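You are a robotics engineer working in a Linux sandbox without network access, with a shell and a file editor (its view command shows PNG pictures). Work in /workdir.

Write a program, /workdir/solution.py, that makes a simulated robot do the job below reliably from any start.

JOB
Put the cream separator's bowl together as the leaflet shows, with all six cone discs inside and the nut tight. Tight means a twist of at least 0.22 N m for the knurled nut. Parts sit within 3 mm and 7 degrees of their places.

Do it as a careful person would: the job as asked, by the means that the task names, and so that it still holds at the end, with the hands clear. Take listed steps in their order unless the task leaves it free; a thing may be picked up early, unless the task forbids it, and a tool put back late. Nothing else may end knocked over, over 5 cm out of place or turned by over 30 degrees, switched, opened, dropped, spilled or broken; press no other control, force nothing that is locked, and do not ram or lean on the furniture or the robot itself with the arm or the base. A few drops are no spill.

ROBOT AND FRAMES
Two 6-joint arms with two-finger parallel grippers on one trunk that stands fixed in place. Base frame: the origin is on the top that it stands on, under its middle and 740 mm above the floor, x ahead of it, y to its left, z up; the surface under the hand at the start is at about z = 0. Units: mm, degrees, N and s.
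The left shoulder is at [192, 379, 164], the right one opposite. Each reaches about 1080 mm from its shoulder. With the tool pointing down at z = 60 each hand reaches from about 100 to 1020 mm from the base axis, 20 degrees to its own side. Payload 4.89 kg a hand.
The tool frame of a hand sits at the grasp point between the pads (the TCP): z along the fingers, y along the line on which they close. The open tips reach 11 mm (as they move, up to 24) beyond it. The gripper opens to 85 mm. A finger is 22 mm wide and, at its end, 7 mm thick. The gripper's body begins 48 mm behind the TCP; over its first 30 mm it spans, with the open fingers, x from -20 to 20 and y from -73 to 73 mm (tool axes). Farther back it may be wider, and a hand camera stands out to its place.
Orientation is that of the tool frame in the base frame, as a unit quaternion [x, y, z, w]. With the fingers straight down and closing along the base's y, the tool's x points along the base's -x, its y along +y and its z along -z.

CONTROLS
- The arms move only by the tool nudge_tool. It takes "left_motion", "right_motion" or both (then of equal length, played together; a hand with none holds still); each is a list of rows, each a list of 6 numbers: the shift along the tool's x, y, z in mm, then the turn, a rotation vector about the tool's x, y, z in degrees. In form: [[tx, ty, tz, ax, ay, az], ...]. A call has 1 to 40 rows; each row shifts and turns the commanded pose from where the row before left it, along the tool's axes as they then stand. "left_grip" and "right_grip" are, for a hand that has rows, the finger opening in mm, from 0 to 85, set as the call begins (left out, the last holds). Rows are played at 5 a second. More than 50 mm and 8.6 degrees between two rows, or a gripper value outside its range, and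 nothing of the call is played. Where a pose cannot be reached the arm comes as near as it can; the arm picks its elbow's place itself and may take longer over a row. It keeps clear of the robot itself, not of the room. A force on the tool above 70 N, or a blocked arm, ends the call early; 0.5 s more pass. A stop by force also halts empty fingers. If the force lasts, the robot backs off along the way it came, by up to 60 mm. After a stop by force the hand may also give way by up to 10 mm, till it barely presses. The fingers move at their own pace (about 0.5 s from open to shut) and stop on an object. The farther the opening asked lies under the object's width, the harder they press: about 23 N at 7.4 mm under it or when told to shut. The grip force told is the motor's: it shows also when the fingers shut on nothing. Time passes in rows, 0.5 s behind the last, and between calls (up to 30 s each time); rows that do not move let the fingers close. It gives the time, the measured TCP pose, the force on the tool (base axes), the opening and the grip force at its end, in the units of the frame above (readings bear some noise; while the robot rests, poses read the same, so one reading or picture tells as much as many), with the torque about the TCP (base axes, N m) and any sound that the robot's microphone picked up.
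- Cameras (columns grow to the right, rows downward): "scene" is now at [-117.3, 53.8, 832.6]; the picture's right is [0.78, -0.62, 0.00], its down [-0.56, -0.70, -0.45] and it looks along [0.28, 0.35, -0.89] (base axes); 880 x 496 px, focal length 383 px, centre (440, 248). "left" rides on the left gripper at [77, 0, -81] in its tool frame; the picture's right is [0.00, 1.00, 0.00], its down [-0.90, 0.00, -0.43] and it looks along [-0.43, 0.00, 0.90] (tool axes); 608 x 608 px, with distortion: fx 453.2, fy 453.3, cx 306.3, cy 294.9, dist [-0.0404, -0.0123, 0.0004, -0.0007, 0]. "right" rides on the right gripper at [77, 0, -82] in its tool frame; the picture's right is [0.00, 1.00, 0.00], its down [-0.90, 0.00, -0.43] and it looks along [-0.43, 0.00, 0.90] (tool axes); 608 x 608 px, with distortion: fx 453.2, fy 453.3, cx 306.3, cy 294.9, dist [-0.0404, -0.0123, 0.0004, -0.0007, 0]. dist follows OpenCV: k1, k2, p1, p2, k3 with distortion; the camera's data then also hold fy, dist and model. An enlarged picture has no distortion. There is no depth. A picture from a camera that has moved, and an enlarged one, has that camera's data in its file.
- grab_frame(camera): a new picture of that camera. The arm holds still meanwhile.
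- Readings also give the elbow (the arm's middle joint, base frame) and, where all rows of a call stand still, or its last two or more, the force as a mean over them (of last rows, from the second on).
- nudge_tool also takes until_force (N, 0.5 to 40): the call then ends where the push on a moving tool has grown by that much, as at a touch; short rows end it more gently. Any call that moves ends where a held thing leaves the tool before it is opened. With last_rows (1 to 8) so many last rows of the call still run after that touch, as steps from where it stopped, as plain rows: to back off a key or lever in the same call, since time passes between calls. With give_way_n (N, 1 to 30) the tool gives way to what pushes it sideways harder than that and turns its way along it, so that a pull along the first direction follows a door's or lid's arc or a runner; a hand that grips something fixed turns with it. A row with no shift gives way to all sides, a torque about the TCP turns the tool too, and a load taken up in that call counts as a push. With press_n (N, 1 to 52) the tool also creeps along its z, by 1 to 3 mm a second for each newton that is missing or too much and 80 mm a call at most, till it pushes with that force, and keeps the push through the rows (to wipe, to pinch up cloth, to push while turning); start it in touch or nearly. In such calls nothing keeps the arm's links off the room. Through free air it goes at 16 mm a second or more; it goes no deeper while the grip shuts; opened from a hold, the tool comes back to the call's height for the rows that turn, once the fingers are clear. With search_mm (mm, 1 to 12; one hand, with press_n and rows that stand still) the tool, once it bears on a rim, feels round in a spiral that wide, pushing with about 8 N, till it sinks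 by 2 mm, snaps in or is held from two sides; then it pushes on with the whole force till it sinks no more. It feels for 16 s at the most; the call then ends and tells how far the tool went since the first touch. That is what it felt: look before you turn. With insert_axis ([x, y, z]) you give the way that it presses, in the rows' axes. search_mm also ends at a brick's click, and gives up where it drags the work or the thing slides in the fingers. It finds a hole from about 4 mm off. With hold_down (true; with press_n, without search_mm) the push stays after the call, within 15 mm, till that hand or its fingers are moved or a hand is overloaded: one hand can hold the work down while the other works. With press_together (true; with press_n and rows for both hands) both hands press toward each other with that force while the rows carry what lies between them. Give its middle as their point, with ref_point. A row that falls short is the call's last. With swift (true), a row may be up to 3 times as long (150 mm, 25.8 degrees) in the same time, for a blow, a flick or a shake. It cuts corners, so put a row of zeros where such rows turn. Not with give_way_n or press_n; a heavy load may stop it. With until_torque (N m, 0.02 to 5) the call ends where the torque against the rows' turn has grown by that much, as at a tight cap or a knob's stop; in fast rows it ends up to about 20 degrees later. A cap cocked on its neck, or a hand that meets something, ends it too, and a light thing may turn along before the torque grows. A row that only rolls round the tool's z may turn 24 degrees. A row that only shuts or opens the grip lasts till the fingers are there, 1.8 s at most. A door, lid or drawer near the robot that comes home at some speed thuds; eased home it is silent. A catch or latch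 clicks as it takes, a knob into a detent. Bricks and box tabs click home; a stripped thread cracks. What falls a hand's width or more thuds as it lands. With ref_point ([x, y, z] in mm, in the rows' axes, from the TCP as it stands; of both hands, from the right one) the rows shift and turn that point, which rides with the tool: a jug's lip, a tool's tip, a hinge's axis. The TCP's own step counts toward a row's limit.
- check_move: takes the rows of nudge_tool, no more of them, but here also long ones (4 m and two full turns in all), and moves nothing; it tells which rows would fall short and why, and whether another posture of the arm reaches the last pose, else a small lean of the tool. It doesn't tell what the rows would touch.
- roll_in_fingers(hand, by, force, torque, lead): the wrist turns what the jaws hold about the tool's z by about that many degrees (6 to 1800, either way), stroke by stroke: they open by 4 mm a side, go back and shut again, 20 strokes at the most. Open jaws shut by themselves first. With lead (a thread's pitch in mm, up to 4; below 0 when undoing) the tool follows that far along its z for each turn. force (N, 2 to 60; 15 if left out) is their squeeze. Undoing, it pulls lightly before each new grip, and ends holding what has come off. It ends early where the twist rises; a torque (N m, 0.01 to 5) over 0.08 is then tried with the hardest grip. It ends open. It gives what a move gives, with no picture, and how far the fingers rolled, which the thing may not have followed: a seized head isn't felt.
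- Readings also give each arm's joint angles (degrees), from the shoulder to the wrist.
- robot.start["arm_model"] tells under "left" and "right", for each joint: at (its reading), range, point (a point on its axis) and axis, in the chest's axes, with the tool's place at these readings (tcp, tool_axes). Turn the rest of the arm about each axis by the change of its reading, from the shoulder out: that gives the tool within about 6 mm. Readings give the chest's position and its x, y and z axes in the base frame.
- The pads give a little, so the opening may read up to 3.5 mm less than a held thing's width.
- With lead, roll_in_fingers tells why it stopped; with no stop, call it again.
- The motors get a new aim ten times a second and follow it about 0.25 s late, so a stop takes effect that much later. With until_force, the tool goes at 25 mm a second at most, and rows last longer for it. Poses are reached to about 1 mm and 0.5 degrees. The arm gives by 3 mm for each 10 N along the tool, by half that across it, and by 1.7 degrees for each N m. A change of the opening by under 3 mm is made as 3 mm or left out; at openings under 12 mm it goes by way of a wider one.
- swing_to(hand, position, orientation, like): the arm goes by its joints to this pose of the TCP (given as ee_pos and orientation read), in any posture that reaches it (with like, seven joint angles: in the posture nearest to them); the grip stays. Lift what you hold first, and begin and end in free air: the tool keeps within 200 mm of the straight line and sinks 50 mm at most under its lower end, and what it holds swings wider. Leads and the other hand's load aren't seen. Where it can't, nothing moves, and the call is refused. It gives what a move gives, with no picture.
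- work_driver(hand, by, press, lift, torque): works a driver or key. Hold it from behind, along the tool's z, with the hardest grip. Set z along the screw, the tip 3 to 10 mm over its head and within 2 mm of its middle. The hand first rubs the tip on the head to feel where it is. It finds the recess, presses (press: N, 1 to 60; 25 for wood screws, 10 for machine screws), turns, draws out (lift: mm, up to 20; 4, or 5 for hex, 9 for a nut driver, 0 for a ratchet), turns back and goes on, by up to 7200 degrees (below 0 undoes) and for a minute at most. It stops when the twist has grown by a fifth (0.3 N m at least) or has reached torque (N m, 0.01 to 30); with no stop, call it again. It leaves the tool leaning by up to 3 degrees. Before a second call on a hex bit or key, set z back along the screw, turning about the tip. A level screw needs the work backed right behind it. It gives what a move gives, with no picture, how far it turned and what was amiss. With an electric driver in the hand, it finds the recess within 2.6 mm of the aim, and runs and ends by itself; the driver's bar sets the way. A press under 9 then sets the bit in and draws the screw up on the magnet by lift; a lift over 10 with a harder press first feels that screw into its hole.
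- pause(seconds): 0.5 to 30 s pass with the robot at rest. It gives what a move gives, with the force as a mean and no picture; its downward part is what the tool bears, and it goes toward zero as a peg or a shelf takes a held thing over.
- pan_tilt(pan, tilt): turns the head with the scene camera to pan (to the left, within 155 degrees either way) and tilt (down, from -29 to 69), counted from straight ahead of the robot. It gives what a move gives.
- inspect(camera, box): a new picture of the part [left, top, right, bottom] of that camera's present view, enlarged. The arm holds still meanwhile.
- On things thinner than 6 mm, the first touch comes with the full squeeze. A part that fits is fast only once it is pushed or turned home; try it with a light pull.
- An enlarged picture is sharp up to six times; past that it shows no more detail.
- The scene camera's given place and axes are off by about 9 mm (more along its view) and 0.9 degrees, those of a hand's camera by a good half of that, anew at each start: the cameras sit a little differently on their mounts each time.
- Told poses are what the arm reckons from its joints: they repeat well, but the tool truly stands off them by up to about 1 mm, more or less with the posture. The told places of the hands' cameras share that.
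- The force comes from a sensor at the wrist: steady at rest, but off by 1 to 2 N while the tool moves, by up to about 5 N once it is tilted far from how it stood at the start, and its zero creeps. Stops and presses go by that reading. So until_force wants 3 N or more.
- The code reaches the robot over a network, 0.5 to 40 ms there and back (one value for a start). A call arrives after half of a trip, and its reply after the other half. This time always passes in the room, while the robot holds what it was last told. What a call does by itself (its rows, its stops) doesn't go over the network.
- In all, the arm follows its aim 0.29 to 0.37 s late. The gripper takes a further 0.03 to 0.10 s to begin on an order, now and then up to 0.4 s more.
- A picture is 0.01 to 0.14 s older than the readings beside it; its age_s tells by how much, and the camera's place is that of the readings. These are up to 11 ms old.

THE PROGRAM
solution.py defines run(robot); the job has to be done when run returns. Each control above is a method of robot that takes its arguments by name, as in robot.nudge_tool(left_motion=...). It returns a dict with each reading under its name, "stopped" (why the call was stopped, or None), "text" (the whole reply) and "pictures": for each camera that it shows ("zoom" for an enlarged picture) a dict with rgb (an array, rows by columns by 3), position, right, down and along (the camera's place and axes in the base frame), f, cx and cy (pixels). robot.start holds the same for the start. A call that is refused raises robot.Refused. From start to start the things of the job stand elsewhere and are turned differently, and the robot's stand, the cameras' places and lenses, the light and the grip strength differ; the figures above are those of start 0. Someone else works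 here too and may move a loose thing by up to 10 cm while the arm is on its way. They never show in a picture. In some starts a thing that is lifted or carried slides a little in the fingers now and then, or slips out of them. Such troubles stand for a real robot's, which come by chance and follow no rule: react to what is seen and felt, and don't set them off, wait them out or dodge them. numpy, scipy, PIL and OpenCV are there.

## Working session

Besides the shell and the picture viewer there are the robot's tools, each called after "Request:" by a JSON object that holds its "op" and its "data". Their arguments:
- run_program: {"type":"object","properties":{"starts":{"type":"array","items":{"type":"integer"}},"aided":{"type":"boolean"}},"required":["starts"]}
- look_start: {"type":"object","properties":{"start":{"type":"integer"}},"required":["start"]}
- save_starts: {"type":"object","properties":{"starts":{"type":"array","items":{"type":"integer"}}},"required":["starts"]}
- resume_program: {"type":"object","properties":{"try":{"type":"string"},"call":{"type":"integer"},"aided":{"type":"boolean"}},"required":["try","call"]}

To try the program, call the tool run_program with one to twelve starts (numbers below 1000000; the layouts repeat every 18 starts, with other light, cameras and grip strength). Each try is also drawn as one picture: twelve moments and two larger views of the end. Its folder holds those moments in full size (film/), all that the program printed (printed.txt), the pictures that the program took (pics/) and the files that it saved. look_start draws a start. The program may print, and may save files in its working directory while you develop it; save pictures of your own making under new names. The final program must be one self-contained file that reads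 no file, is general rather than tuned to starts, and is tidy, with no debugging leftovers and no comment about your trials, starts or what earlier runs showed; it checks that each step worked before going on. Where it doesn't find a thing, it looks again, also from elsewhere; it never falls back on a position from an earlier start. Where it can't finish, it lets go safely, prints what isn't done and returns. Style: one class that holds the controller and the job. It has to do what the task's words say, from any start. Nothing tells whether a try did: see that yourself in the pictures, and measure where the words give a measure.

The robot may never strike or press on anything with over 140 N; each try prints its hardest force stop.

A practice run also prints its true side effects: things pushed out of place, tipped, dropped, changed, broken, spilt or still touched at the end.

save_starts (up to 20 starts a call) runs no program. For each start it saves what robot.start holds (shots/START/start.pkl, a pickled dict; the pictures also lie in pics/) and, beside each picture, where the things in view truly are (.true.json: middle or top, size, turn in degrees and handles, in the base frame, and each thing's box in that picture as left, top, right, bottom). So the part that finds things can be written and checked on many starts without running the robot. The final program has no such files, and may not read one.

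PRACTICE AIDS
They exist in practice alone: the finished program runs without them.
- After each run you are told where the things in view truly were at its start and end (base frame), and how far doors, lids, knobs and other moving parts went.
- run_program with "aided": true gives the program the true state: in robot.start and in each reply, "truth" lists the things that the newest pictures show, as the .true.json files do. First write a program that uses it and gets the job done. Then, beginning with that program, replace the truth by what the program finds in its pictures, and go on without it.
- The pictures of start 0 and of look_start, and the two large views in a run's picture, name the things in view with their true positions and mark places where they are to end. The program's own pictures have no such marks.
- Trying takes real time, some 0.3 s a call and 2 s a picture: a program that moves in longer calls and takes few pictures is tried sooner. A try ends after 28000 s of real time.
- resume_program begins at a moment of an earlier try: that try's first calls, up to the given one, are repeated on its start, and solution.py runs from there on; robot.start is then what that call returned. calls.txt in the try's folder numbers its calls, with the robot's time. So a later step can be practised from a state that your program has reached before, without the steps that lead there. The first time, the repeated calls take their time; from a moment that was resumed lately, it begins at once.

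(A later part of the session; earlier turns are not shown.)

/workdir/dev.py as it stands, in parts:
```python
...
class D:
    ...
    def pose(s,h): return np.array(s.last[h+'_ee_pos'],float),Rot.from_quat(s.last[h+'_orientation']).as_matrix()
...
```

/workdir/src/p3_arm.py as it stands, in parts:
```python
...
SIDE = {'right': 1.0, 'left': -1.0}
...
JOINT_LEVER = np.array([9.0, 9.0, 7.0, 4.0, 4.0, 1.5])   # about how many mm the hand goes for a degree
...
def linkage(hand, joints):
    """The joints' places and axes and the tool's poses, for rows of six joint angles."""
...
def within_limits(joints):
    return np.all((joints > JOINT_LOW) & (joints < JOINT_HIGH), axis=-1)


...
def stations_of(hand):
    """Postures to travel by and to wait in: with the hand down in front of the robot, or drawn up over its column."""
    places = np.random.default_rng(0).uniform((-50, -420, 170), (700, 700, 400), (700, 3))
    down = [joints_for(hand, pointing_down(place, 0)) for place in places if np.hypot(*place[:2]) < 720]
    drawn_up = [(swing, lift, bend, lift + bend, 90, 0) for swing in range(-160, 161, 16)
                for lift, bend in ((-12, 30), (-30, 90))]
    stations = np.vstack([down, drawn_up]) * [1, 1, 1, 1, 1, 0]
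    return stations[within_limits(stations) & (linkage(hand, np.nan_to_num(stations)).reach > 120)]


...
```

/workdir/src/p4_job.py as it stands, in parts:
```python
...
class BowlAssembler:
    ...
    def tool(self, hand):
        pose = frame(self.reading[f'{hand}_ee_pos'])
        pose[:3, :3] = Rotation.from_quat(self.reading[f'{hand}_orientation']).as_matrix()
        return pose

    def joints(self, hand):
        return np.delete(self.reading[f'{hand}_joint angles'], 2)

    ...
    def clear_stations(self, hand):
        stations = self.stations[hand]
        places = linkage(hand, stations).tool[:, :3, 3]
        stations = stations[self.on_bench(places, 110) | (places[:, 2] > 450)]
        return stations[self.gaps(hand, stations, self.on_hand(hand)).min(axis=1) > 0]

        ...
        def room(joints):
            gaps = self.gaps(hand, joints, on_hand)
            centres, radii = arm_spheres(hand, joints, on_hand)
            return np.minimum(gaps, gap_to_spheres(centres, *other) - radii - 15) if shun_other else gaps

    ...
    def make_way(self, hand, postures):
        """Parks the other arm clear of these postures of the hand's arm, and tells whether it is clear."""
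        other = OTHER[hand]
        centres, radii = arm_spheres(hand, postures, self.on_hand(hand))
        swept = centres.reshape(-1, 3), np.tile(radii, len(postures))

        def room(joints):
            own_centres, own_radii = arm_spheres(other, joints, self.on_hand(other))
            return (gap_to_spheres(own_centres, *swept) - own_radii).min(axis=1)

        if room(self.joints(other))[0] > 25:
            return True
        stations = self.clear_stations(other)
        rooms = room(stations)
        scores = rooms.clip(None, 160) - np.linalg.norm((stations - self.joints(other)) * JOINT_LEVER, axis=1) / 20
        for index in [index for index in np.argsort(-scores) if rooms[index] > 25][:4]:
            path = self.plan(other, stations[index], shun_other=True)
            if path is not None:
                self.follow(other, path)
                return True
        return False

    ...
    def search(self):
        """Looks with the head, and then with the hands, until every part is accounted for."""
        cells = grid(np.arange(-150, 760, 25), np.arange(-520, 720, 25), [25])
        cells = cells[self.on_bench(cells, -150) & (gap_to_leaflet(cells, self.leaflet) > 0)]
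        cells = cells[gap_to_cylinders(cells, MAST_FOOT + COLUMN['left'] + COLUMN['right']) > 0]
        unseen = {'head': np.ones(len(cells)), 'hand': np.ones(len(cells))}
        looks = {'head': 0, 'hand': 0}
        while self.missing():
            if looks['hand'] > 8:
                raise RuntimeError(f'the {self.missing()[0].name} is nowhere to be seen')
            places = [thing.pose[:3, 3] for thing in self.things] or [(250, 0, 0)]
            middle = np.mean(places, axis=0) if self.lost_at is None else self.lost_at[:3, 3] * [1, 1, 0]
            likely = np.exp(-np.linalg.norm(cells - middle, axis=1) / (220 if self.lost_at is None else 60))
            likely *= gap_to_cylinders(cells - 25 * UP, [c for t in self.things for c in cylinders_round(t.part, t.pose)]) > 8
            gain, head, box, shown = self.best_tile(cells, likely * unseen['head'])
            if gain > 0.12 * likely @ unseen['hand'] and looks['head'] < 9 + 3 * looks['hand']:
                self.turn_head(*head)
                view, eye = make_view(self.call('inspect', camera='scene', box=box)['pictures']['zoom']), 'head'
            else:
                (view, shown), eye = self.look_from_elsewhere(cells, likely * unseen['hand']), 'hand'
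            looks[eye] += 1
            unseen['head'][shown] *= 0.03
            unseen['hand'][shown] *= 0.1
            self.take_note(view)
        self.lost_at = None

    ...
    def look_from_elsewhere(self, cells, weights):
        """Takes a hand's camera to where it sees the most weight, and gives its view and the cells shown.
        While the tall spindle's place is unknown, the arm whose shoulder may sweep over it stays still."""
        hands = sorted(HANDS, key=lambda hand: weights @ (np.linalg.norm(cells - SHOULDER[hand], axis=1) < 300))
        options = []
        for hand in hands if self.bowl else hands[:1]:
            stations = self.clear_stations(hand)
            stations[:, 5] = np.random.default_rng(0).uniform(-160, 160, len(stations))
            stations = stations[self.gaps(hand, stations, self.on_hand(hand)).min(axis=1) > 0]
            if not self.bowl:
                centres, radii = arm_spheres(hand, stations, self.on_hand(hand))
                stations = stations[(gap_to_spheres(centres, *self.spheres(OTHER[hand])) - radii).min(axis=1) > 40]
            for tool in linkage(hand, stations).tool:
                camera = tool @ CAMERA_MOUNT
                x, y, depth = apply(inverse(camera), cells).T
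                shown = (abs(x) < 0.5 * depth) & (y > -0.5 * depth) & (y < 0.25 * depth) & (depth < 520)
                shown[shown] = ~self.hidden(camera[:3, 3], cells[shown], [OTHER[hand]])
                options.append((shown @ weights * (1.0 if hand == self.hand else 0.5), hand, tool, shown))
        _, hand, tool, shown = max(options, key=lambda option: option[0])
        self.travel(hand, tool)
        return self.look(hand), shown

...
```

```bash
        raise RuntimeError(f'the {part.name} is no longer where it was seen')

    def calibrate(self, hand):
        """Finds how a hand's camera really sits, from six views of one part."""
        stances = ((-90, 170, 57), (-90, 260, 0), (0, 260, 57), (0, 170, 0), (90, 170, 57), (90, 260, 0))
        targets = [(thing, yaw) for thing in self.things if thing.pose[2, 3] == 0 for yaw in range(0, 360, 30)]
        options = [[pointing_down(thing.pose[:3, 3] + ahead * heading(yaw + turn) + height * UP, yaw + turn)
                    for turn, height, ahead in stances] for thing, yaw in targets]
        ratings = self.rate(hand, options, self.on_hand(hand))
        if not np.isfinite(ratings.max()):
            raise RuntimeError(f'the {hand} hand has no room to calibrate its camera')
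        thing, tools = targets[ratings.argmax()][0], options[ratings.argmax()]
        views, poses = [], []
        for index, tool in enumerate(tools):
            self.travel(hand, tool, tools[index + 1:])
            views.append(self.look(hand))
            self.locate(views[-1], thing)
            poses.append(thing.pose)
        mount = CAMERA_MOUNT
        for _ in range(2):
            sightings = []
            for index, view in enumerate(views):
                place = apply(view.tool @ mount @ inverse(view.pose), poses[index][:3, 3])
                view.pose = view.tool @ mount
                poses[index] = fit(view, thing.part, upright(place, yaw_of(poses[index])), (2, 2, 7, 0, 0))[0]
                sightings.append(apply(inverse(view.pose), poses[index][:3, 3]))
            mount, place, error = solve_mount([view.tool for view in views], np.array(sightings))
        thing.pose = upright((*place[:2], 0), yaw_of(thing.pose))
        if error > 0.7:
            raise RuntimeError(f'the views of the {thing.part.name} do not agree')
        self.mounts[hand] = mount

    # ----- taking and setting down

    def ways_to_take(self, hand, thing):
        """A hand's best grip on a thing, as its rating and the tool's poses from above it down to it."""
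        part, level = thing.part, upright(thing.pose[:3, 3], yaw_of(thing.pose))
        grips = [(yaw, tilt) for tilt in part.tilts for yaw in range(0, 360, 10)]
        options = []
        for yaw, tilt in grips:
            grasp = thing.pose @ grip_on(part, yaw, tilt)
            rise = max(90.0, 150 - grasp[2, 3])
            options.append([raised(grasp, rise), raised(grasp, rise / 2), grasp])
        ratings = self.rate(hand, options, hand_spheres(part.width + 14), level)
        ratings -= [0.5 * abs(tilt) + (part is CARRIER) * abs(wrap(yaw - 30, 60)) for yaw, tilt in grips]
        return ratings.max(), options[ratings.argmax()]

    def way_onto(self, grip, site, foot):
        """The tool's poses that put a part, held by a grip, onto the spindle: to look, above it and lowered."""
        above = raised(site, CARRY) @ grip
        lowered = raised(above, max(foot - CARRY, PALM_LIMIT - above[2, 3]))
        return [frame(STAND_OFF * unit(-above[:3, 0] * [1, 1, 0])) @ above, above, lowered]

    def serves(self, hand, site, share):
        """Whether a hand could put a disc on a bowl at this site from that share of all sides."""
        options = [self.way_onto(grip_on(DISC, yaw, 0), site, 0) for yaw in range(0, 360, 20)]
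        return np.isfinite(self.rate(hand, options, hand_spheres(76), site)).mean() >= share

    def hand_for(self, things, hands):
        """Of these hands and things, the pair that suits best, or None."""
        pairs = [(self.ways_to_take(hand, thing)[0] + 25 * (hand == self.hand) + 25 * (hand in self.mounts), hand, thing)
                 for hand in hands for thing in things]
        pairs = [pair for pair in pairs if np.isfinite(pair[0])]
        return max(pairs, key=lambda pair: pair[0])[1:] if pairs else None

    def take(self, hand, thing):
        """Picks a thing up."""
        part, self.hand = thing.part, hand
        self.grip[hand] = part.width + 14.0
        if hand not in self.mounts:
            self.calibrate(hand)
        for _ in range(3):
            rating, way = self.ways_to_take(hand, thing)
            if not np.isfinite(rating):
                raise RuntimeError(f'the {hand} hand cannot get at the {part.name}')
            seen_from = self.tool(hand)
            self.travel(hand, way[0], way[1:])
            if thing.score == 3.0 and apart(seen_from, way[0]) < 40:
                break
            self.locate(self.look(hand), thing)
            thing.score = 3.0
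        thing.score = 2.0
        grasp = way[-1]
        short = self.lower(hand, grasp)
        if short > 3:
            raise RuntimeError(f'the fingers met something {short:.0f} mm above their hold on the {part.name}')
        self.set_fingers(hand, 0)
        if abs(self.opening(hand) - part.width) > 4:
            raise RuntimeError(f'the fingers shut on {self.opening(hand):.0f} mm, not on the {part.name}')
        self.load = Record(part=part, pose=inverse(self.tool(hand)) @ thing.pose)
        self.forget(thing)
        self.move(hand, *[raised(self.aim[hand], rise) for rise in (5, 12, 22, 40, way[0][2, 3] - grasp[2, 3])])

    def let_go(self, hand):
        """Opens the fingers just clear of the load and draws the hand up; gives the load's pose as it was left."""
        load, self.load = self.load, None
        pose = self.tool(hand) @ load.pose
        self.set_fingers(hand, load.part.width + (6 if load.part is RING else 12))
        self.draw_up(hand)
        return pose

    def draw_up(self, hand):
        self.move(hand, raised(self.aim[hand], max(190 - self.aim[hand][2, 3], 0)))

    def free_sites(self, part, near):
        """Places on the bare bench with room for a part and the fingers, the nearest first."""
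        places = grid(np.arange(0, 600, 20), np.arange(-400, 600, 20), [0])
        room = np.minimum(gap_to_cylinders(places, self.cylinders()), gap_to_leaflet(places, self.leaflet) - 30)
        places = places[self.on_bench(places, 110) & (room > part.radius + 30)]
        return [upright(place) for place in places[np.argsort(np.linalg.norm(places - near[:3, 3], axis=1))]]

    def put_down(self, hand, sites):
        """Stands the load on the first of the sites that the hand can get to."""
        part, grip = self.load.part, inverse(self.load.pose)
        for site in sites:
            lowered = [site @ upright((0, 0, 0), yaw) @ grip for yaw in range(0, 360, 20)]
            options = [[raised(tool, 100), raised(tool, 50), tool] for tool in lowered]
            ratings = self.rate(hand, options, self.on_hand(hand), site)
            if np.isfinite(ratings.max()):
                above, _, tool = options[ratings.argmax()]
                self.travel(hand, above, [tool])
                if self.lower(hand, raised(tool, -4)) > 10:
                    raise RuntimeError(f'the {part.name} met something on its way down')
                pose = self.let_go(hand)
                self.things.append(Record(part=part, pose=upright((*pose[:2, 3], 0), yaw_of(pose)), score=2.0))
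                return
        raise RuntimeError(f'there is no room to put the {part.name} down')

    def bring_bowl_within_reach(self):
        """Moves the bowl if some part can only be taken by a hand that cannot get it onto the spindle."""
        bowl = self.bowl
        serving = [hand for hand in HANDS if self.serves(hand, bowl.pose, 0.3)]
        loose = [thing for thing in self.things if thing is not bowl]
        if all(self.hand_for([thing], serving) or not self.hand_for([thing], HANDS) for thing in loose):
            return
        choice = self.hand_for([bowl], HANDS)
        if choice is None:
            raise RuntimeError('the base stands where neither hand can take it')
        self.take(*choice)
        self.put_down(self.hand, (site for site in self.free_sites(BASE, bowl.pose)
                                  if all(self.serves(hand, site, 0.65) for hand in HANDS)))

    # ----- the spindle

    def way_to_seat(self, hand, foot):
        """The best way to put the load on the spindle, with a disc's hexagon on the carrier's."""
        part, grip, bowl = self.load.part, inverse(self.load.pose), self.bowl.pose
        yaws = range(0, 360, 60 if part is DISC else 15)
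        options = [self.way_onto(grip, bowl @ upright((0, 0, 0), yaw), foot) for yaw in yaws]
        ratings = self.rate(hand, options, hand_spheres(part.width + 12), bowl)
        if part is NUT:
            ratings -= [abs(wrap(yaw_of(way[-1]) + 180 - self.stroke(hand)[0])) / 4 for way in options]
        if not np.isfinite(ratings.max()):
            raise RuntimeError(f'the {hand} hand cannot get the {part.name} onto the spindle')
        return options[ratings.argmax()]

    def measure_load(self, view):
        part, tool = self.load.part, view.tool
        for spread in ((3, 3, 3, 7, 7), (9, 9, 9, 22, 22)):
            pose, support = fit(view, part, tool @ self.load.pose, spread, pivot=inverse(self.load.pose)[:3, 3])
            if support > 0.55:
                self.load.pose = inverse(tool) @ pose
                return
        raise RuntimeError(f'the {part.name} cannot be made out in the fingers')

    def measure_bowl(self, view):
        bowl = self.bowl
        others = [(self.load.part, view.tool @ self.load.pose)] if self.load else []
        pose = fit(view, bowl.part, bowl.pose, (25, 25, 0, 0, 0), others)[0]
        pose, support = refine(view, spindle_of(bowl.part), pose, (0, 1), others, reaches=(1.2, 0.7, 0.45, 0.45))
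        if support < 0.4 or likeness(view, bowl.part, pose, others) < 0.5:
            self.forget(bowl)
            self.lost_at = bowl.pose
            raise RuntimeError('the bowl is no longer where it was seen')
        bowl.pose, bowl.score = pose, 2.0

    def thread_on(self, hand, foot):
        """Lowers the load over the spindle, down to its seat or as far as the fingers can go with it."""
        part = self.load.part
        landing = {RING.name: 24.5, NUT.name: 102.3}.get(part.name, foot)
        for _ in range(3):
            way = self.way_to_seat(hand, landing)
            self.travel(hand, way[0], way[1:])
            view = self.look(hand)
            self.measure_load(view)
            self.measure_bowl(view)
            look, above, lowered = self.way_to_seat(hand, landing)
            if apart(look, way[0]) < 12:
                break
        self.travel(hand, above, [lowered])
        short = self.lower(hand, raised(lowered, max(-3, PALM_LIMIT - lowered[2, 3])))
        short = self.tool(hand)[2, 3] - lowered[2, 3]
        if short > 2.5:
            raise RuntimeError(f'the {part.name} stuck {short:.0f} mm above its place')

    def check_seat(self, hand, part, foot):
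        """Looks whether a part lies in its seat; one that doesn't is a loose thing again."""
        view, bowl = self.look(hand), self.bowl
        others = [(bowl.part, bowl.pose)]
        pose = fit(view, part, raised(bowl.pose, foot), (2, 2, 12, 6, 6), others, pivot=part.height / 2 * UP)[0]
        offset = pose[:3, 3] - raised(bowl.pose, foot)[:3, 3]
        if likeness(view, part, pose, others) < 0.5 or np.abs(offset).max() > 2.5 or lean_of(pose) > 5:
            raise RuntimeError(f'the {part.name} does not lie in its seat')

    # ----- the nut

    def stroke(self, hand):
        """The tool's yaws from which and to which it has the most room to turn on the nut."""
        level = self.bowl.pose[:3, 3] + 117 * UP
        link = linkage(hand, joints_for(hand, pointing_down(level, 0))).link[0]
        yaws = np.degrees(np.arctan2(link[1], link[0])) + np.arange(150, -151, -10)
        options = [[pointing_down(level, yaw)] for yaw in yaws]
        clear = np.isfinite(self.rate(hand, options, hand_spheres(46), self.bowl.pose))
        ends = np.flatnonzero(np.diff(np.r_[0, clear, 0])).reshape(-1, 2)
        if not len(ends) or np.ptp(ends, axis=1).max() < 7:
            raise RuntimeError(f'the {hand} hand has no room to turn the nut')
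        first, beyond = ends[np.ptp(ends, axis=1).argmax()]
        return yaws[first], yaws[beyond - 1]

    def turn(self, hand, degrees, lead=0.0, **options):
        """Turns the tool clockwise round the spindle, and gives the angle that it went and why it stopped."""
        axis, start = upright(self.bowl.pose[:3, 3]), self.joints(hand)[5]
        angles = np.linspace(0, degrees, 2 + int(abs(degrees) / 7.9))[1:]
        poses = [axis @ upright(-lead * angle / 360 * UP, -angle) @ inverse(axis) @ self.aim[hand] for angle in angles]
        stopped = self.nudge(hand, poses + poses[-1:], **options)
        return SIDE[hand] * (self.joints(hand)[5] - start), stopped

    def twist(self, hand):
        return self.reading[f'{hand}_wrist_torque'][2]

    def regrip_nut(self, hand, yaw, foot):
        """Takes the nut, whose foot is at this height, anew with the tool at this yaw."""
        self.set_fingers(hand, NUT.width + 12)
        back = (yaw - yaw_of(self.aim[hand]) - 180 + 20) % 360 - 20
        self.turn(hand, -back)
        self.move(hand, upright(self.bowl.pose[:3, 3] + foot * UP) @ grip_on(NUT, yaw, 0))
        self.set_fingers(hand, 0)
        if abs(self.opening(hand) - NUT.width) > 4:
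            raise RuntimeError('the fingers missed the nut')

    def start_nut(self, hand):
        """Turns the nut, which rests on the spindle, into the thread and tries it with a light pull."""
        first, last = self.stroke(hand)
        swing = (yaw_of(self.aim[hand]) + 180 - last + 10) % 360 - 10
        self.make_way(hand, np.array([joints_for(hand, self.aim[hand] @ frame(turn=(0, 0, angle)))
                                      for angle in range(0, 360, 30)]))
        self.nudge(hand, [self.aim[hand]] * 3, press_n=5)
        self.turn(hand, swing, press_n=5)
        turned = self.tool(hand)
        self.nudge(hand, [raised(turned, rise) for rise in (1, 2, 3, 4, 5)], until_force=7)
        if self.tool(hand)[2, 3] > turned[2, 3] + 4:
            raise RuntimeError('the nut did not take the thread')
        self.move(hand, raised(turned, 1))
        foot = (self.tool(hand) @ self.load.pose)[2, 3]
        self.load = None
        return foot

    def tighten_nut(self, hand, foot):
        """Runs the nut down and tightens it, pressing the bowl to the bench so that it doesn't turn along."""
        first, last = self.stroke(hand)
        seat = STEPS[-1][1]
        for _ in range(int(3000 / (first - last))):
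            self.regrip_nut(hand, first, foot)
            angle, stopped = self.turn(hand, first - last, PITCH, until_torque=0.12)
            foot = max(seat, foot - PITCH * angle / 360)
            if stopped and foot < seat + 2:
                break
        for press in (16, 18, 20, 22):
            self.regrip_nut(hand, first, seat + 1)
            self.nudge(hand, [self.aim[hand]] * 3, press_n=press)
            zero = self.twist(hand)
            twists = []
            for _ in range(3):
                self.turn(hand, 12, press_n=press)
                twists.append(self.twist(hand) - zero)
                if len(twists) > 1 and min(twists[-2:]) > TIGHT:
                    self.set_fingers(hand, NUT.width + 12)
                    self.draw_up(hand)
                    return
        raise RuntimeError('the nut did not come tight')

    # ----- the job

    def do_step(self, part, foot):
        self.search()
        if self.load and self.load.part is not part:
            self.put_down(self.hand, self.free_sites(self.load.part, self.tool(self.hand)))
        if not self.load:
            self.bring_bowl_within_reach()
            choice = self.hand_for(self.all_of(part), [hand for hand in HANDS if self.serves(hand, self.bowl.pose, 0.3)])
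            if choice is None:
                raise RuntimeError(f'neither hand can get at the {part.name}')
            self.take(*choice)
        self.thread_on(self.hand, foot)
        if part is NUT:
            self.tighten_nut(self.hand, self.start_nut(self.hand))
        else:
            if part is RING:
                self.move(self.hand, raised(self.aim[self.hand], 1))
            self.let_go(self.hand)
        self.check_seat(self.hand, part, foot)
        self.done += 1
        self.bowl.part = self.bowl_shape = bowl_after(self.done)

    def back_off(self):
        """After trouble, draws the working hand up; if it holds nothing, with its fingers loose."""
        try:
            if not self.load and self.grip[self.hand] == 0:
                self.set_fingers(self.hand, min(self.opening(self.hand) + 12, 85))
            self.draw_up(self.hand)
        except RuntimeError as trouble:
            print(f'While backing off: {trouble}.')

    def run(self):
        self.survey()
        troubles = 0
        while self.done < len(STEPS) and troubles < 6:
            try:
                self.do_step(*STEPS[self.done])
                troubles = 0
            except RuntimeError as trouble:
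                print(f'Step {self.done + 1}: {trouble}.')
                troubles += 1
                self.back_off()
        if self.done == len(STEPS):
            print('The bowl is together and the nut is tight.')
            return
        print('Not done:', ', '.join(part.name for part, _ in STEPS[self.done:]))


def run(robot):
    BowlAssembler(robot).run()
EOF
python3 - <<'EOF'
s=open('/workdir/src/p3_arm.py').read()
s=s.replace('''def grip_on(''','''def solve_mount(tools, sightings):
    """A camera's pose on its hand, from where it saw one point of the bench top at each of the tool's poses.
    Also gives that point and the mean error."""
    def errors(unknown):
        mount = CAMERA_MOUNT @ frame(unknown[:3], unknown[3:6])
        misses = np.array([apply(inverse(tool @ mount), unknown[6:]) for tool in tools]) - sightings
        return misses - 0.6 * unit(sightings) * (misses * unit(sightings)).sum(axis=1, keepdims=True)

    prior = np.r_[np.full(3, 0.05), np.full(3, 0.5), 0, 0, 3.0]
    guess = np.r_[np.zeros(6), apply(tools[0] @ CAMERA_MOUNT, sightings[0])]
    unknown = least_squares(lambda unknown: np.r_[errors(unknown).ravel(), prior * unknown], guess).x
    return CAMERA_MOUNT @ frame(unknown[:3], unknown[3:6]), unknown[6:], np.linalg.norm(errors(unknown), axis=1).mean()


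def grip_on(''')
open('/workdir/src/p3_arm.py','w').write(s)
EOF
cat > build.sh <<'EOF'
#!/bin/bash
# build.sh final -> solution.py is the finished program ; build.sh debug -> solution.py wraps it for aided runs
cd /workdir; cat src/p1_geo.py src/p2_vision.py src/p2b_room.py src/p3_arm.py src/p4_job.py > bowl.py
if [ "$1" = final ]; then cp bowl.py solution.py; else cat bowl.py debug.py > solution.py; fi
python3 -m py_compile solution.py
EOF
chmod +x build.sh
cat > debug.py <<'EOF'


# ======================================================================= development wrapper (aided runs only)
import time as _time, traceback as _tb
np.set_printoptions(precision=1,suppress=True,linewidth=200)
_TN={'separator bowl base':'base','bowl hood':'hood','knurled nut':'nut'}
_log=open('log.txt','w')
def log(*a): print(*a,file=_log,flush=True)
class Dbg(BowlAssembler):
    n=0;truth=[];npic=0
    def call(s,control,**a):
        r=super().call(control,**a);s.n+=1
        if control in('inspect','grab_frame'): s.truth=r.get('truth') or [];s.npic+=1;log(f"  #{s.n} pic{s.npic} {a}")
        elif control=='nudge_tool':
            h='left' if 'left_motion' in a else 'right'
            log(f"  #{s.n} t{r['time_s']} {h[0]} rows{len(a[h+'_motion'])}",{k:v for k,v in a.items() if 'motion' not in k and 'grip' not in k} or '',r[h+'_ee_pos'],s.joints(h).round(),'F',r[h+'_force'],'Tz',r[h+'_wrist_torque'][2],'w',r[h+'_gripper_width'],(r['stopped'] or '')[:130],[l[:150] for l in r['text'].split('\n') if not l.startswith(('left','right','chest','head','time_s','stopped','truth'))] or '')
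        else: log(f"  #{s.n}",control,a,r['stopped'])
        return r
    def cmp(s,tag,part,pose):
        ts=[t for t in s.truth if _TN.get(t['name'],t['name'])==part.name]
        c=apply(pose,part.height/2*UP)
        if not ts: log(tag,part.name,pose[:3,3],'no truth');return
        t=min(ts,key=lambda t:np.linalg.norm(c-t['centre']))
        log(tag,part.name,pose[:3,3],f"lean {lean_of(pose):.1f} yaw {yaw_of(pose):.1f} | err",c-t['centre'],'tilt',t['tilt'],f"dyaw {wrap(yaw_of(pose)-t['yaw'],60):.1f}" if part.hexagons and part.name!='base' else '')
    def take_note(s,v):
        super().take_note(v);log('NOTE',[(t.part.name,*t.pose[:3,3].round().astype(int).tolist(),round(float(t.score),2)) for t in s.things],'missing',[p.name for p in s.missing()])
    def locate(s,v,t): super().locate(v,t);s.cmp('LOCATE',t.part,t.pose)
    def measure_load(s,v):
        old=s.load.pose;super().measure_load(v);d=inverse(old)@s.load.pose;s.cmp(f'LOAD moved {d[:3,3]} {turn_of(d)}',s.load.part,v.tool@s.load.pose)
    def measure_bowl(s,v):
        super().measure_bowl(v);s.cmp('BOWL',s.bowl.part,s.bowl.pose)
        for t in s.truth:
            if t['name']=='disc carrier' and s.done>=2: log('   carrier dyaw',round(wrap(yaw_of(s.bowl.pose)-t['yaw'],60),1))
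    def calibrate(s,h):
        log('CALIBRATE',h);super().calibrate(h);d=inverse(CAMERA_MOUNT)@s.mounts[h];log('MOUNT',d[:3,3],turn_of(d).round(2).tolist())
    def take(s,h,t): log('TAKE',h,t.part.name,t.pose[:3,3]);super().take(h,t)
    def plan(s,h,g,shun_other):
        t0=_time.time();p=super().plan(h,g,shun_other)
        if p is None or len(p)>2 or shun_other: log('PLAN',h,shun_other,None if p is None else p.round().astype(int).tolist(),'%.1fs'%(_time.time()-t0))
        return p
    def check_seat(s,h,part,foot):
        try: super().check_seat(h,part,foot)
        finally: log('SEAT',[(t['name'],t['centre'],t['foot_top_z'][0],t['tilt']) for t in s.truth if _TN.get(t['name'],t['name'])==part.name and np.hypot(*(np.array(t['centre'][:2])-s.bowl.pose[:2,3]))<30])
    def do_step(s,*a):
        log(f'STEP {s.done+1} {a[0].name} call {s.n}')
        try: super().do_step(*a)
        except RuntimeError as e: log('TROUBLE',e);print(f'[call {s.n}]',end=' ');raise
_fit=fit
def fit(view,part,*a,**k):
    p,sup=_fit(view,part,*a,**k);log(f'      fit {part.name} {p[:3,3]} lean {lean_of(p):.1f} sup {sup:.2f} like {likeness(view,part,p,a[2] if len(a)>2 else ()):.2f}');return p,sup
_sm=solve_mount
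def solve_mount(*a):
    r=_sm(*a);log('   solve err %.2f'%r[2],r[1]);return r
def run(robot):
    t0=_time.time();d=Dbg(robot)
    try: d.run()
    except Exception: _tb.print_exc(file=_log);print(_tb.format_exc()[-600:])
    print(f"calls {d.n} pics {d.npic} sim {d.reading['time_s']} real {_time.time()-t0:.0f} cpu {_time.process_time():.0f}");_log.close()
EOF
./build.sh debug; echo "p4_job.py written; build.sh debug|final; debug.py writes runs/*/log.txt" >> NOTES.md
```

```text
(no output)
```

Request:
{"op": "run_program", "data": {"starts": [28], "aided": true}}

```text
start 28: the program ran to its end; ended at 107 s after 29 calls; force stops 0; side effects: none; picture: runs/019_start28/film.png
truly, at the start (base frame, mm): separator bowl base middle [273.0, 19.0, 52.0], turned 5.0 degrees; cone disc middle [224.0, 164.0, 36.0], turned -90.0 degrees; cone disc middle [224.0, 260.0, 36.0], turned -79.0 degrees; cone disc middle [320.0, 164.0, 36.0], turned -57.0 degrees; cone disc middle [320.0, 260.0, 36.0], turned -46.0 degrees; cone disc middle [320.0, 356.0, 36.0], turned -35.0 degrees; disc carrier middle [184.0, -111.0, 25.0], turned 48.0 degrees; top disc middle [139.0, 38.0, 17.0], turned -113.0 degrees; sealing ring middle [340.0, -90.0, 17.0], turned -90.0 degrees; bowl hood middle [372.0, -333.0, 36.0], turned 42.0 degrees; knurled nut middle [282.0, -205.0, 8.0], turned 55.0 degrees; leaflet middle [575.0, 122.0, 133.0], turned -76.0 degrees
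truly, at the end (base frame, mm): separator bowl base middle [273.0, 19.0, 52.0], turned 5.0 degrees; cone disc middle [224.0, 164.0, 36.0], turned -90.0 degrees; cone disc middle [224.0, 260.0, 36.0], turned -79.0 degrees; cone disc middle [224.0, 356.0, 36.0], turned -68.0 degrees; cone disc middle [320.0, 164.0, 36.0], turned -57.0 degrees; cone disc middle [320.0, 260.0, 36.0], turned -46.0 degrees; cone disc middle [320.0, 356.0, 36.0], turned -35.0 degrees; top disc middle [139.0, 38.0, 17.0], turned -113.0 degrees; sealing ring middle [340.0, -90.0, 17.0], turned -90.0 degrees; leaflet middle [575.0, 122.0, 133.0], turned -76.0 degrees
[call 13] Step 1: no clear way for the right hand.
[call 24] Step 1: no clear way for the right hand.
[call 25] Step 1: no clear way for the right hand.
[call 26] Step 1: no clear way for the right hand.
[call 27] Step 1: no clear way for the right hand.
[call 28] Step 1: no clear way for the right hand.
Not done: sealing ring, disc carrier, cone disc, cone disc, cone disc, cone disc, cone disc, cone disc, top disc, hood, nut
calls 29 pics 14 sim 106.7 real 154 cpu 61
```

```bash
cd /workdir && cut -c1-330 runs/019_start28/log.txt
```

```text
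  #1 pan_tilt {'pan': -20, 'tilt': 52} None
  #2 pic1 {'camera': 'scene'}
  #3 pan_tilt {'pan': 60, 'tilt': 52} None
  #4 pic2 {'camera': 'scene'}
  #5 pan_tilt {'pan': 20, 'tilt': 63} None
  #6 pic3 {'camera': 'scene'}
STEP 1 sealing ring call 6
  #7 pic4 {'camera': 'scene', 'box': [368, 183, 634, 333]}
NOTE [('top disc', 138, 42, 0, 0.95), ('sealing ring', 341, -88, 14, 0.9), ('nut', 282, -204, 0, 0.9), ('hood', 372, -333, 0, 0.89), ('cone disc', 322, 169, 27, 0.83), ('base', 273, 23, 0, 0.8), ('disc carrier', 183, -109, 0, 0.79), ('cone disc', 322, 267, 27, 0.78), ('cone disc', 323, 364, 27, 0.77), ('cone disc', 224, 169, 27,
  #8 pic5 {'camera': 'scene', 'box': [327, 265, 593, 415]}
NOTE [('top disc', 138, 42, 0, 0.95), ('nut', 282, -203, 0, 0.9), ('sealing ring', 341, -88, 14, 0.9), ('hood', 372, -333, 0, 0.89), ('cone disc', 322, 169, 27, 0.83), ('base', 273, 23, 0, 0.8), ('disc carrier', 183, -109, 0, 0.79), ('cone disc', 322, 267, 27, 0.78), ('cone disc', 323, 364, 27, 0.77), ('cone disc', 224, 169, 27,
  #9 pic6 {'camera': 'scene', 'box': [327, 102, 593, 252]}
NOTE [('top disc', 138, 42, 0, 0.95), ('nut', 282, -203, 0, 0.9), ('sealing ring', 341, -88, 14, 0.9), ('hood', 372, -333, 0, 0.89), ('cone disc', 322, 169, 27, 0.83), ('base', 273, 23, 0, 0.8), ('disc carrier', 183, -109, 0, 0.79), ('cone disc', 322, 267, 27, 0.78), ('cone disc', 323, 364, 27, 0.77), ('cone disc', 224, 169, 27,
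  #10 t21.4 r rows19  [238.7, -226.1, 344.5] [ 17. -37. 115.  78.  90. 149.] F [0.2, 0.3, -0.2] Tz 0.02 w 85.2  
  #11 pic7 {'camera': 'right', 'box': [0, 0, 608, 608]}
NOTE [('top disc', 138, 42, 0, 0.95), ('nut', 282, -203, 0, 0.9), ('sealing ring', 341, -88, 14, 0.9), ('hood', 371, -339, 0, 0.89), ('disc carrier', 181, -119, 0, 0.86), ('cone disc', 322, 169, 27, 0.83), ('base', 273, 23, 0, 0.8), ('cone disc', 322, 267, 27, 0.78), ('cone disc', 323, 364, 27, 0.77), ('cone disc', 224, 169, 27,
  #12 t28.8 r rows13  [520.0, -255.3, 370.1] [ 4. -3. 89. 86. 90. 55.] F [0.4, 0.1, -0.2] Tz 0.01 w 85.2  
  #13 pic8 {'camera': 'right', 'box': [0, 0, 608, 608]}
NOTE [('top disc', 138, 42, 0, 0.95), ('hood', 380, -336, 0, 0.92), ('nut', 282, -203, 0, 0.9), ('sealing ring', 341, -88, 14, 0.9), ('disc carrier', 181, -119, 0, 0.86), ('cone disc', 322, 169, 27, 0.83), ('base', 273, 23, 0, 0.8), ('cone disc', 322, 267, 27, 0.78), ('cone disc', 323, 364, 27, 0.77), ('cone disc', 224, 169, 27,
PLAN right False [[4, -3, 89, 86, 90, 55], [56, 39, 36, 75, 90, 35], [67, 41, 28, 69, 90, 20]] 0.1s
PLAN left True None 1.5s
PLAN left True None 2.5s
TROUBLE no clear way for the right hand
  #14 t38.3 r rows3  [519.9, -255.3, 370.2] [ 4. -3. 89. 86. 90. 55.] F [0.5, 0.1, -0.1] Tz 0.01 w 85.2  
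STEP 1 sealing ring call 14
  #15 pic9 {'camera': 'scene', 'box': [368, 183, 634, 333]}
NOTE [('top disc', 138, 42, 0, 0.95), ('hood', 380, -336, 0, 0.92), ('sealing ring', 341, -88, 14, 0.9), ('nut', 282, -203, 0, 0.9), ('disc carrier', 181, -119, 0, 0.86), ('cone disc', 322, 169, 27, 0.83), ('base', 273, 23, 0, 0.82), ('cone disc', 322, 267, 27, 0.79), ('cone disc', 323, 364, 27, 0.77), ('cone disc', 224, 169, 27
  #16 pic10 {'camera': 'scene', 'box': [327, 265, 593, 415]}
NOTE [('top disc', 138, 42, 0, 0.95), ('hood', 380, -336, 0, 0.92), ('sealing ring', 341, -88, 14, 0.9), ('nut', 282, -203, 0, 0.9), ('disc carrier', 181, -119, 0, 0.86), ('cone disc', 322, 169, 27, 0.83), ('base', 273, 23, 0, 0.82), ('cone disc', 322, 267, 27, 0.79), ('cone disc', 323, 364, 27, 0.77), ('cone disc', 224, 169, 27
  #17 pan_tilt {'pan': -20, 'tilt': 52} None
  #18 pic11 {'camera': 'scene', 'box': [287, 183, 553, 333]}
NOTE [('top disc', 138, 42, 0, 0.95), ('hood', 380, -336, 0, 0.92), ('sealing ring', 341, -88, 14, 0.9), ('nut', 282, -203, 0, 0.9), ('disc carrier', 181, -119, 0, 0.86), ('cone disc', 322, 169, 27, 0.83), ('base', 273, 23, 0, 0.82), ('cone disc', 322, 267, 27, 0.79), ('cone disc', 323, 364, 27, 0.77), ('cone disc', 224, 169, 27
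  #19 pic12 {'camera': 'scene', 'box': [102, 265, 368, 415]}
NOTE [('top disc', 138, 42, 0, 0.95), ('hood', 380, -336, 0, 0.92), ('sealing ring', 341, -88, 14, 0.9), ('nut', 282, -203, 0, 0.9), ('cone disc', 323, 173, 27, 0.86), ('disc carrier', 181, -119, 0, 0.86), ('cone disc', 324, 270, 27, 0.82), ('base', 273, 23, 0, 0.82), ('cone disc', 226, 270, 27, 0.78), ('cone disc', 323, 364, 27
  #20 t61.5 r rows36  [83.5, -45.8, 355.1] [  65.  -20.  105.   86.   90. -137.] F [0.5, 0.4, -0.3] Tz 0.01 w 85.2  
  #21 pic13 {'camera': 'right', 'box': [0, 0, 608, 608]}
NOTE [('top disc', 133, 31, 0, 0.96), ('hood', 380, -336, 0, 0.92), ('nut', 277, -209, 0, 0.92), ('sealing ring', 341, -88, 14, 0.9), ('cone disc', 323, 173, 27, 0.86), ('disc carrier', 181, -119, 0, 0.86), ('cone disc', 324, 270, 27, 0.82), ('base', 273, 23, 0, 0.82), ('cone disc', 226, 270, 27, 0.78), ('cone disc', 323, 364, 2
PLAN left True [[-25, -9, 103, 94, 90, -25], [34, 22, 60, 82, 90, 0], [48, 54, 27, 82, 90, 0]] 0.1s
  #22 t72.2 l rows30  [517.3, -288.8, 226.2] [48. 54. 28. 82. 90.  0.] F [-0.3, -0.4, 0.7] Tz 0.01 w 85.2  
PLAN right True [[65, -20, 105, 86, 90, -137], [65, -14, 76, 63, 90, -137], [77, 22, 57, 79, 90, -20], [67, 41, 28, 69, 90, 20]] 0.1s
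  #23 t81.0 r rows40  [234.8, 317.6, 380.4] [66. 41. 28. 69. 90. 20.] F [0.5, -0.2, -0.1] Tz 0.01 w 85.2  
  #24 pic14 {'camera': 'right', 'box': [0, 0, 608, 608]}
NOTE [('top disc', 133, 31, 0, 0.96), ('hood', 380, -336, 0, 0.92), ('nut', 277, -209, 0, 0.92), ('sealing ring', 341, -88, 14, 0.9), ('cone disc', 322, 173, 27, 0.88), ('cone disc', 226, 268, 27, 0.87), ('cone disc', 225, 364, 27, 0.86), ('disc carrier', 181, -119, 0, 0.86), ('cone disc', 324, 270, 27, 0.82), ('base', 273, 23, 
TAKE right sealing ring [341.1 -87.7  14. ]
CALIBRATE right
PLAN left True None 0.2s
PLAN left True None 0.1s
PLAN left True None 0.1s
PLAN left True None 0.1s
TROUBLE no clear way for the right hand
  #25 t88.4 r rows3  [234.7, 317.6, 380.6] [66. 41. 28. 69. 90. 20.] F [0.6, -0.3, -0.3] Tz 0.02 w 21.9  
STEP 1 sealing ring call 25
TAKE right sealing ring [341.1 -87.7  14. ]
CALIBRATE right
PLAN left True None 0.7s
PLAN left True None 0.6s
PLAN left True None 0.6s
PLAN left True None 0.4s
TROUBLE no clear way for the right hand
  #26 t92.9 r rows3  [234.7, 317.6, 380.6] [66. 41. 28. 69. 90. 20.] F [0.5, -0.4, -0.3] Tz 0.01 w 21.9  
STEP 1 sealing ring call 26
TAKE right sealing ring [341.1 -87.7  14. ]
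CALIBRATE right
PLAN left True None 0.7s
PLAN left True None 0.6s
PLAN left True None 0.7s
PLAN left True None 0.4s
TROUBLE no clear way for the right hand
  #27 t97.5 r rows3  [234.7, 317.6, 380.6] [66. 41. 28. 69. 90. 20.] F [0.5, -0.3, -0.1] Tz 0.02 w 21.9  
STEP 1 sealing ring call 27
TAKE right sealing ring [341.1 -87.7  14. ]
CALIBRATE right
PLAN left True None 0.7s
PLAN left True None 0.6s
PLAN left True None 0.6s
PLAN left True None 0.4s
TROUBLE no clear way for the right hand
  #28 t102.0 r rows3  [234.7, 317.6, 380.6] [66. 41. 28. 69. 90. 20.] F [0.6, -0.6, -0.2] Tz 0.02 w 21.9  
STEP 1 sealing ring call 28
TAKE right sealing ring [341.1 -87.7  14. ]
CALIBRATE right
PLAN left True None 0.7s
PLAN left True None 0.6s
PLAN left True None 0.7s
PLAN left True None 0.4s
TROUBLE no clear way for the right hand
  #29 t106.7 r rows3  [234.7, 317.6, 380.6] [66. 41. 28. 69. 90. 20.] F [0.5, -0.5, -0.2] Tz 0.02 w 21.9  
```

```bash
cd /workdir && python3 - <<'EOF'
s=open('src/p4_job.py').read()
s=s.replace('''        stations = self.clear_stations(other)
        rooms = room(stations)
        scores = rooms.clip(None, 160) - np.linalg.norm((stations - self.joints(other)) * JOINT_LEVER, axis=1) / 20
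        for index in [index for index in np.argsort(-scores) if rooms[index] > 25][:4]:
''','''        if self.bowl is None and not self.load:
            return False
        stations = self.clear_stations(other)
        places, rooms = linkage(other, stations).tool[:, :3, 3], room(stations)
        at_home = (SIDE[other] * places[:, 1] < -220) & (rooms > 25)
        off_the_work = cdist(places, [thing.pose[:3, 3] for thing in self.things]).min(axis=1).clip(None, 550)
        way = np.linalg.norm((stations - self.joints(other)) * JOINT_LEVER, axis=1)
        order = np.argsort(way / 20 - rooms.clip(None, 160) - off_the_work / 3)
        for index in order[at_home[order]][:4]:
''')
s=s.replace('''            unseen['head'][shown] *= 0.03
            unseen['hand'][shown] *= 0.1
''','''            unseen['head'][shown] *= 0.01
            unseen['hand'][shown] *= 0.03
''')
s=s.replace("options.append((shown @ weights * (1.0 if hand == self.hand else 0.5), hand, tool, shown))","""way = np.linalg.norm((joints - self.joints(hand)) * JOINT_LEVER)
                options.append((shown @ weights / (1500 + way), hand, tool, shown))""")
s=s.replace("for tool in linkage(hand, stations).tool:\n                camera","for joints, tool in zip(stations, linkage(hand, stations).tool):\n                camera")
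open('src/p4_job.py','w').write(s)
s=open('src/p3_arm.py').read()
s=s.replace("return stations[within_limits(stations) & (linkage(hand, np.nan_to_num(stations)).reach > 120)]","return stations[within_limits(stations) & (stations[:, 1] > -35)]")
open('src/p3_arm.py','w').write(s)
s=open('debug.py').read()
s=s.replace("[(t.part.name,*t.pose[:3,3].round().astype(int).tolist(),round(float(t.score),2)) for t in s.things]","' '.join(f'{t.part.name.split()[0][:4]}({t.pose[0,3]:.0f},{t.pose[1,3]:.0f},{t.pose[2,3]:.0f}){t.score:.2f}' for t in s.things)")
open('debug.py','w').write(s)
EOF
./build.sh debug
```

```text
(no output)
```

Request:
{"op": "run_program", "data": {"starts": [28], "aided": true}}

```text
start 28: the program ran to its end; ended at 79 s after 38 calls; force stops 0; side effects: none; picture: runs/020_start28/film.png
truly, at the start (base frame, mm): separator bowl base middle [273.0, 19.0, 52.0], turned 5.0 degrees; cone disc middle [224.0, 164.0, 36.0], turned -90.0 degrees; cone disc middle [224.0, 260.0, 36.0], turned -79.0 degrees; cone disc middle [320.0, 164.0, 36.0], turned -57.0 degrees; cone disc middle [320.0, 260.0, 36.0], turned -46.0 degrees; cone disc middle [320.0, 356.0, 36.0], turned -35.0 degrees; disc carrier middle [184.0, -111.0, 25.0], turned 48.0 degrees; top disc middle [139.0, 38.0, 17.0], turned -113.0 degrees; sealing ring middle [340.0, -90.0, 17.0], turned -90.0 degrees; bowl hood middle [372.0, -333.0, 36.0], turned 42.0 degrees; knurled nut middle [282.0, -205.0, 8.0], turned 55.0 degrees; leaflet middle [575.0, 122.0, 133.0], turned -76.0 degrees
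truly, at the end (base frame, mm): separator bowl base middle [273.0, 19.0, 52.0], turned 5.0 degrees; cone disc middle [224.0, 164.0, 36.0], turned -90.0 degrees; cone disc middle [224.0, 260.0, 36.0], turned -79.0 degrees; cone disc middle [320.0, 164.0, 36.0], turned -57.0 degrees; cone disc middle [320.0, 260.0, 36.0], turned -46.0 degrees; cone disc middle [320.0, 356.0, 36.0], turned -35.0 degrees; disc carrier middle [184.0, -111.0, 25.0], turned 48.0 degrees; top disc middle [139.0, 38.0, 17.0], turned -113.0 degrees; sealing ring middle [330.0, -89.0, 17.0], turned -77.0 degrees; bowl hood middle [372.0, -333.0, 36.0], turned 42.0 degrees; knurled nut middle [282.0, -205.0, 8.0], turned 55.0 degrees; leaflet middle [575.0, 122.0, 133.0], turned -76.0 degrees
[call 29] Step 1: the sealing ring slipped out of the fingers.
[call 33] Step 1: neither hand can get at the sealing ring.
[call 34] Step 1: neither hand can get at the sealing ring.
[call 35] Step 1: neither hand can get at the sealing ring.
[call 36] Step 1: neither hand can get at the sealing ring.
[call 37] Step 1: neither hand can get at the sealing ring.
Not done: sealing ring, disc carrier, cone disc, cone disc, cone disc, cone disc, cone disc, cone disc, top disc, hood, nut
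calls 38 pics 15 sim 79.2 real 113 cpu 31
```

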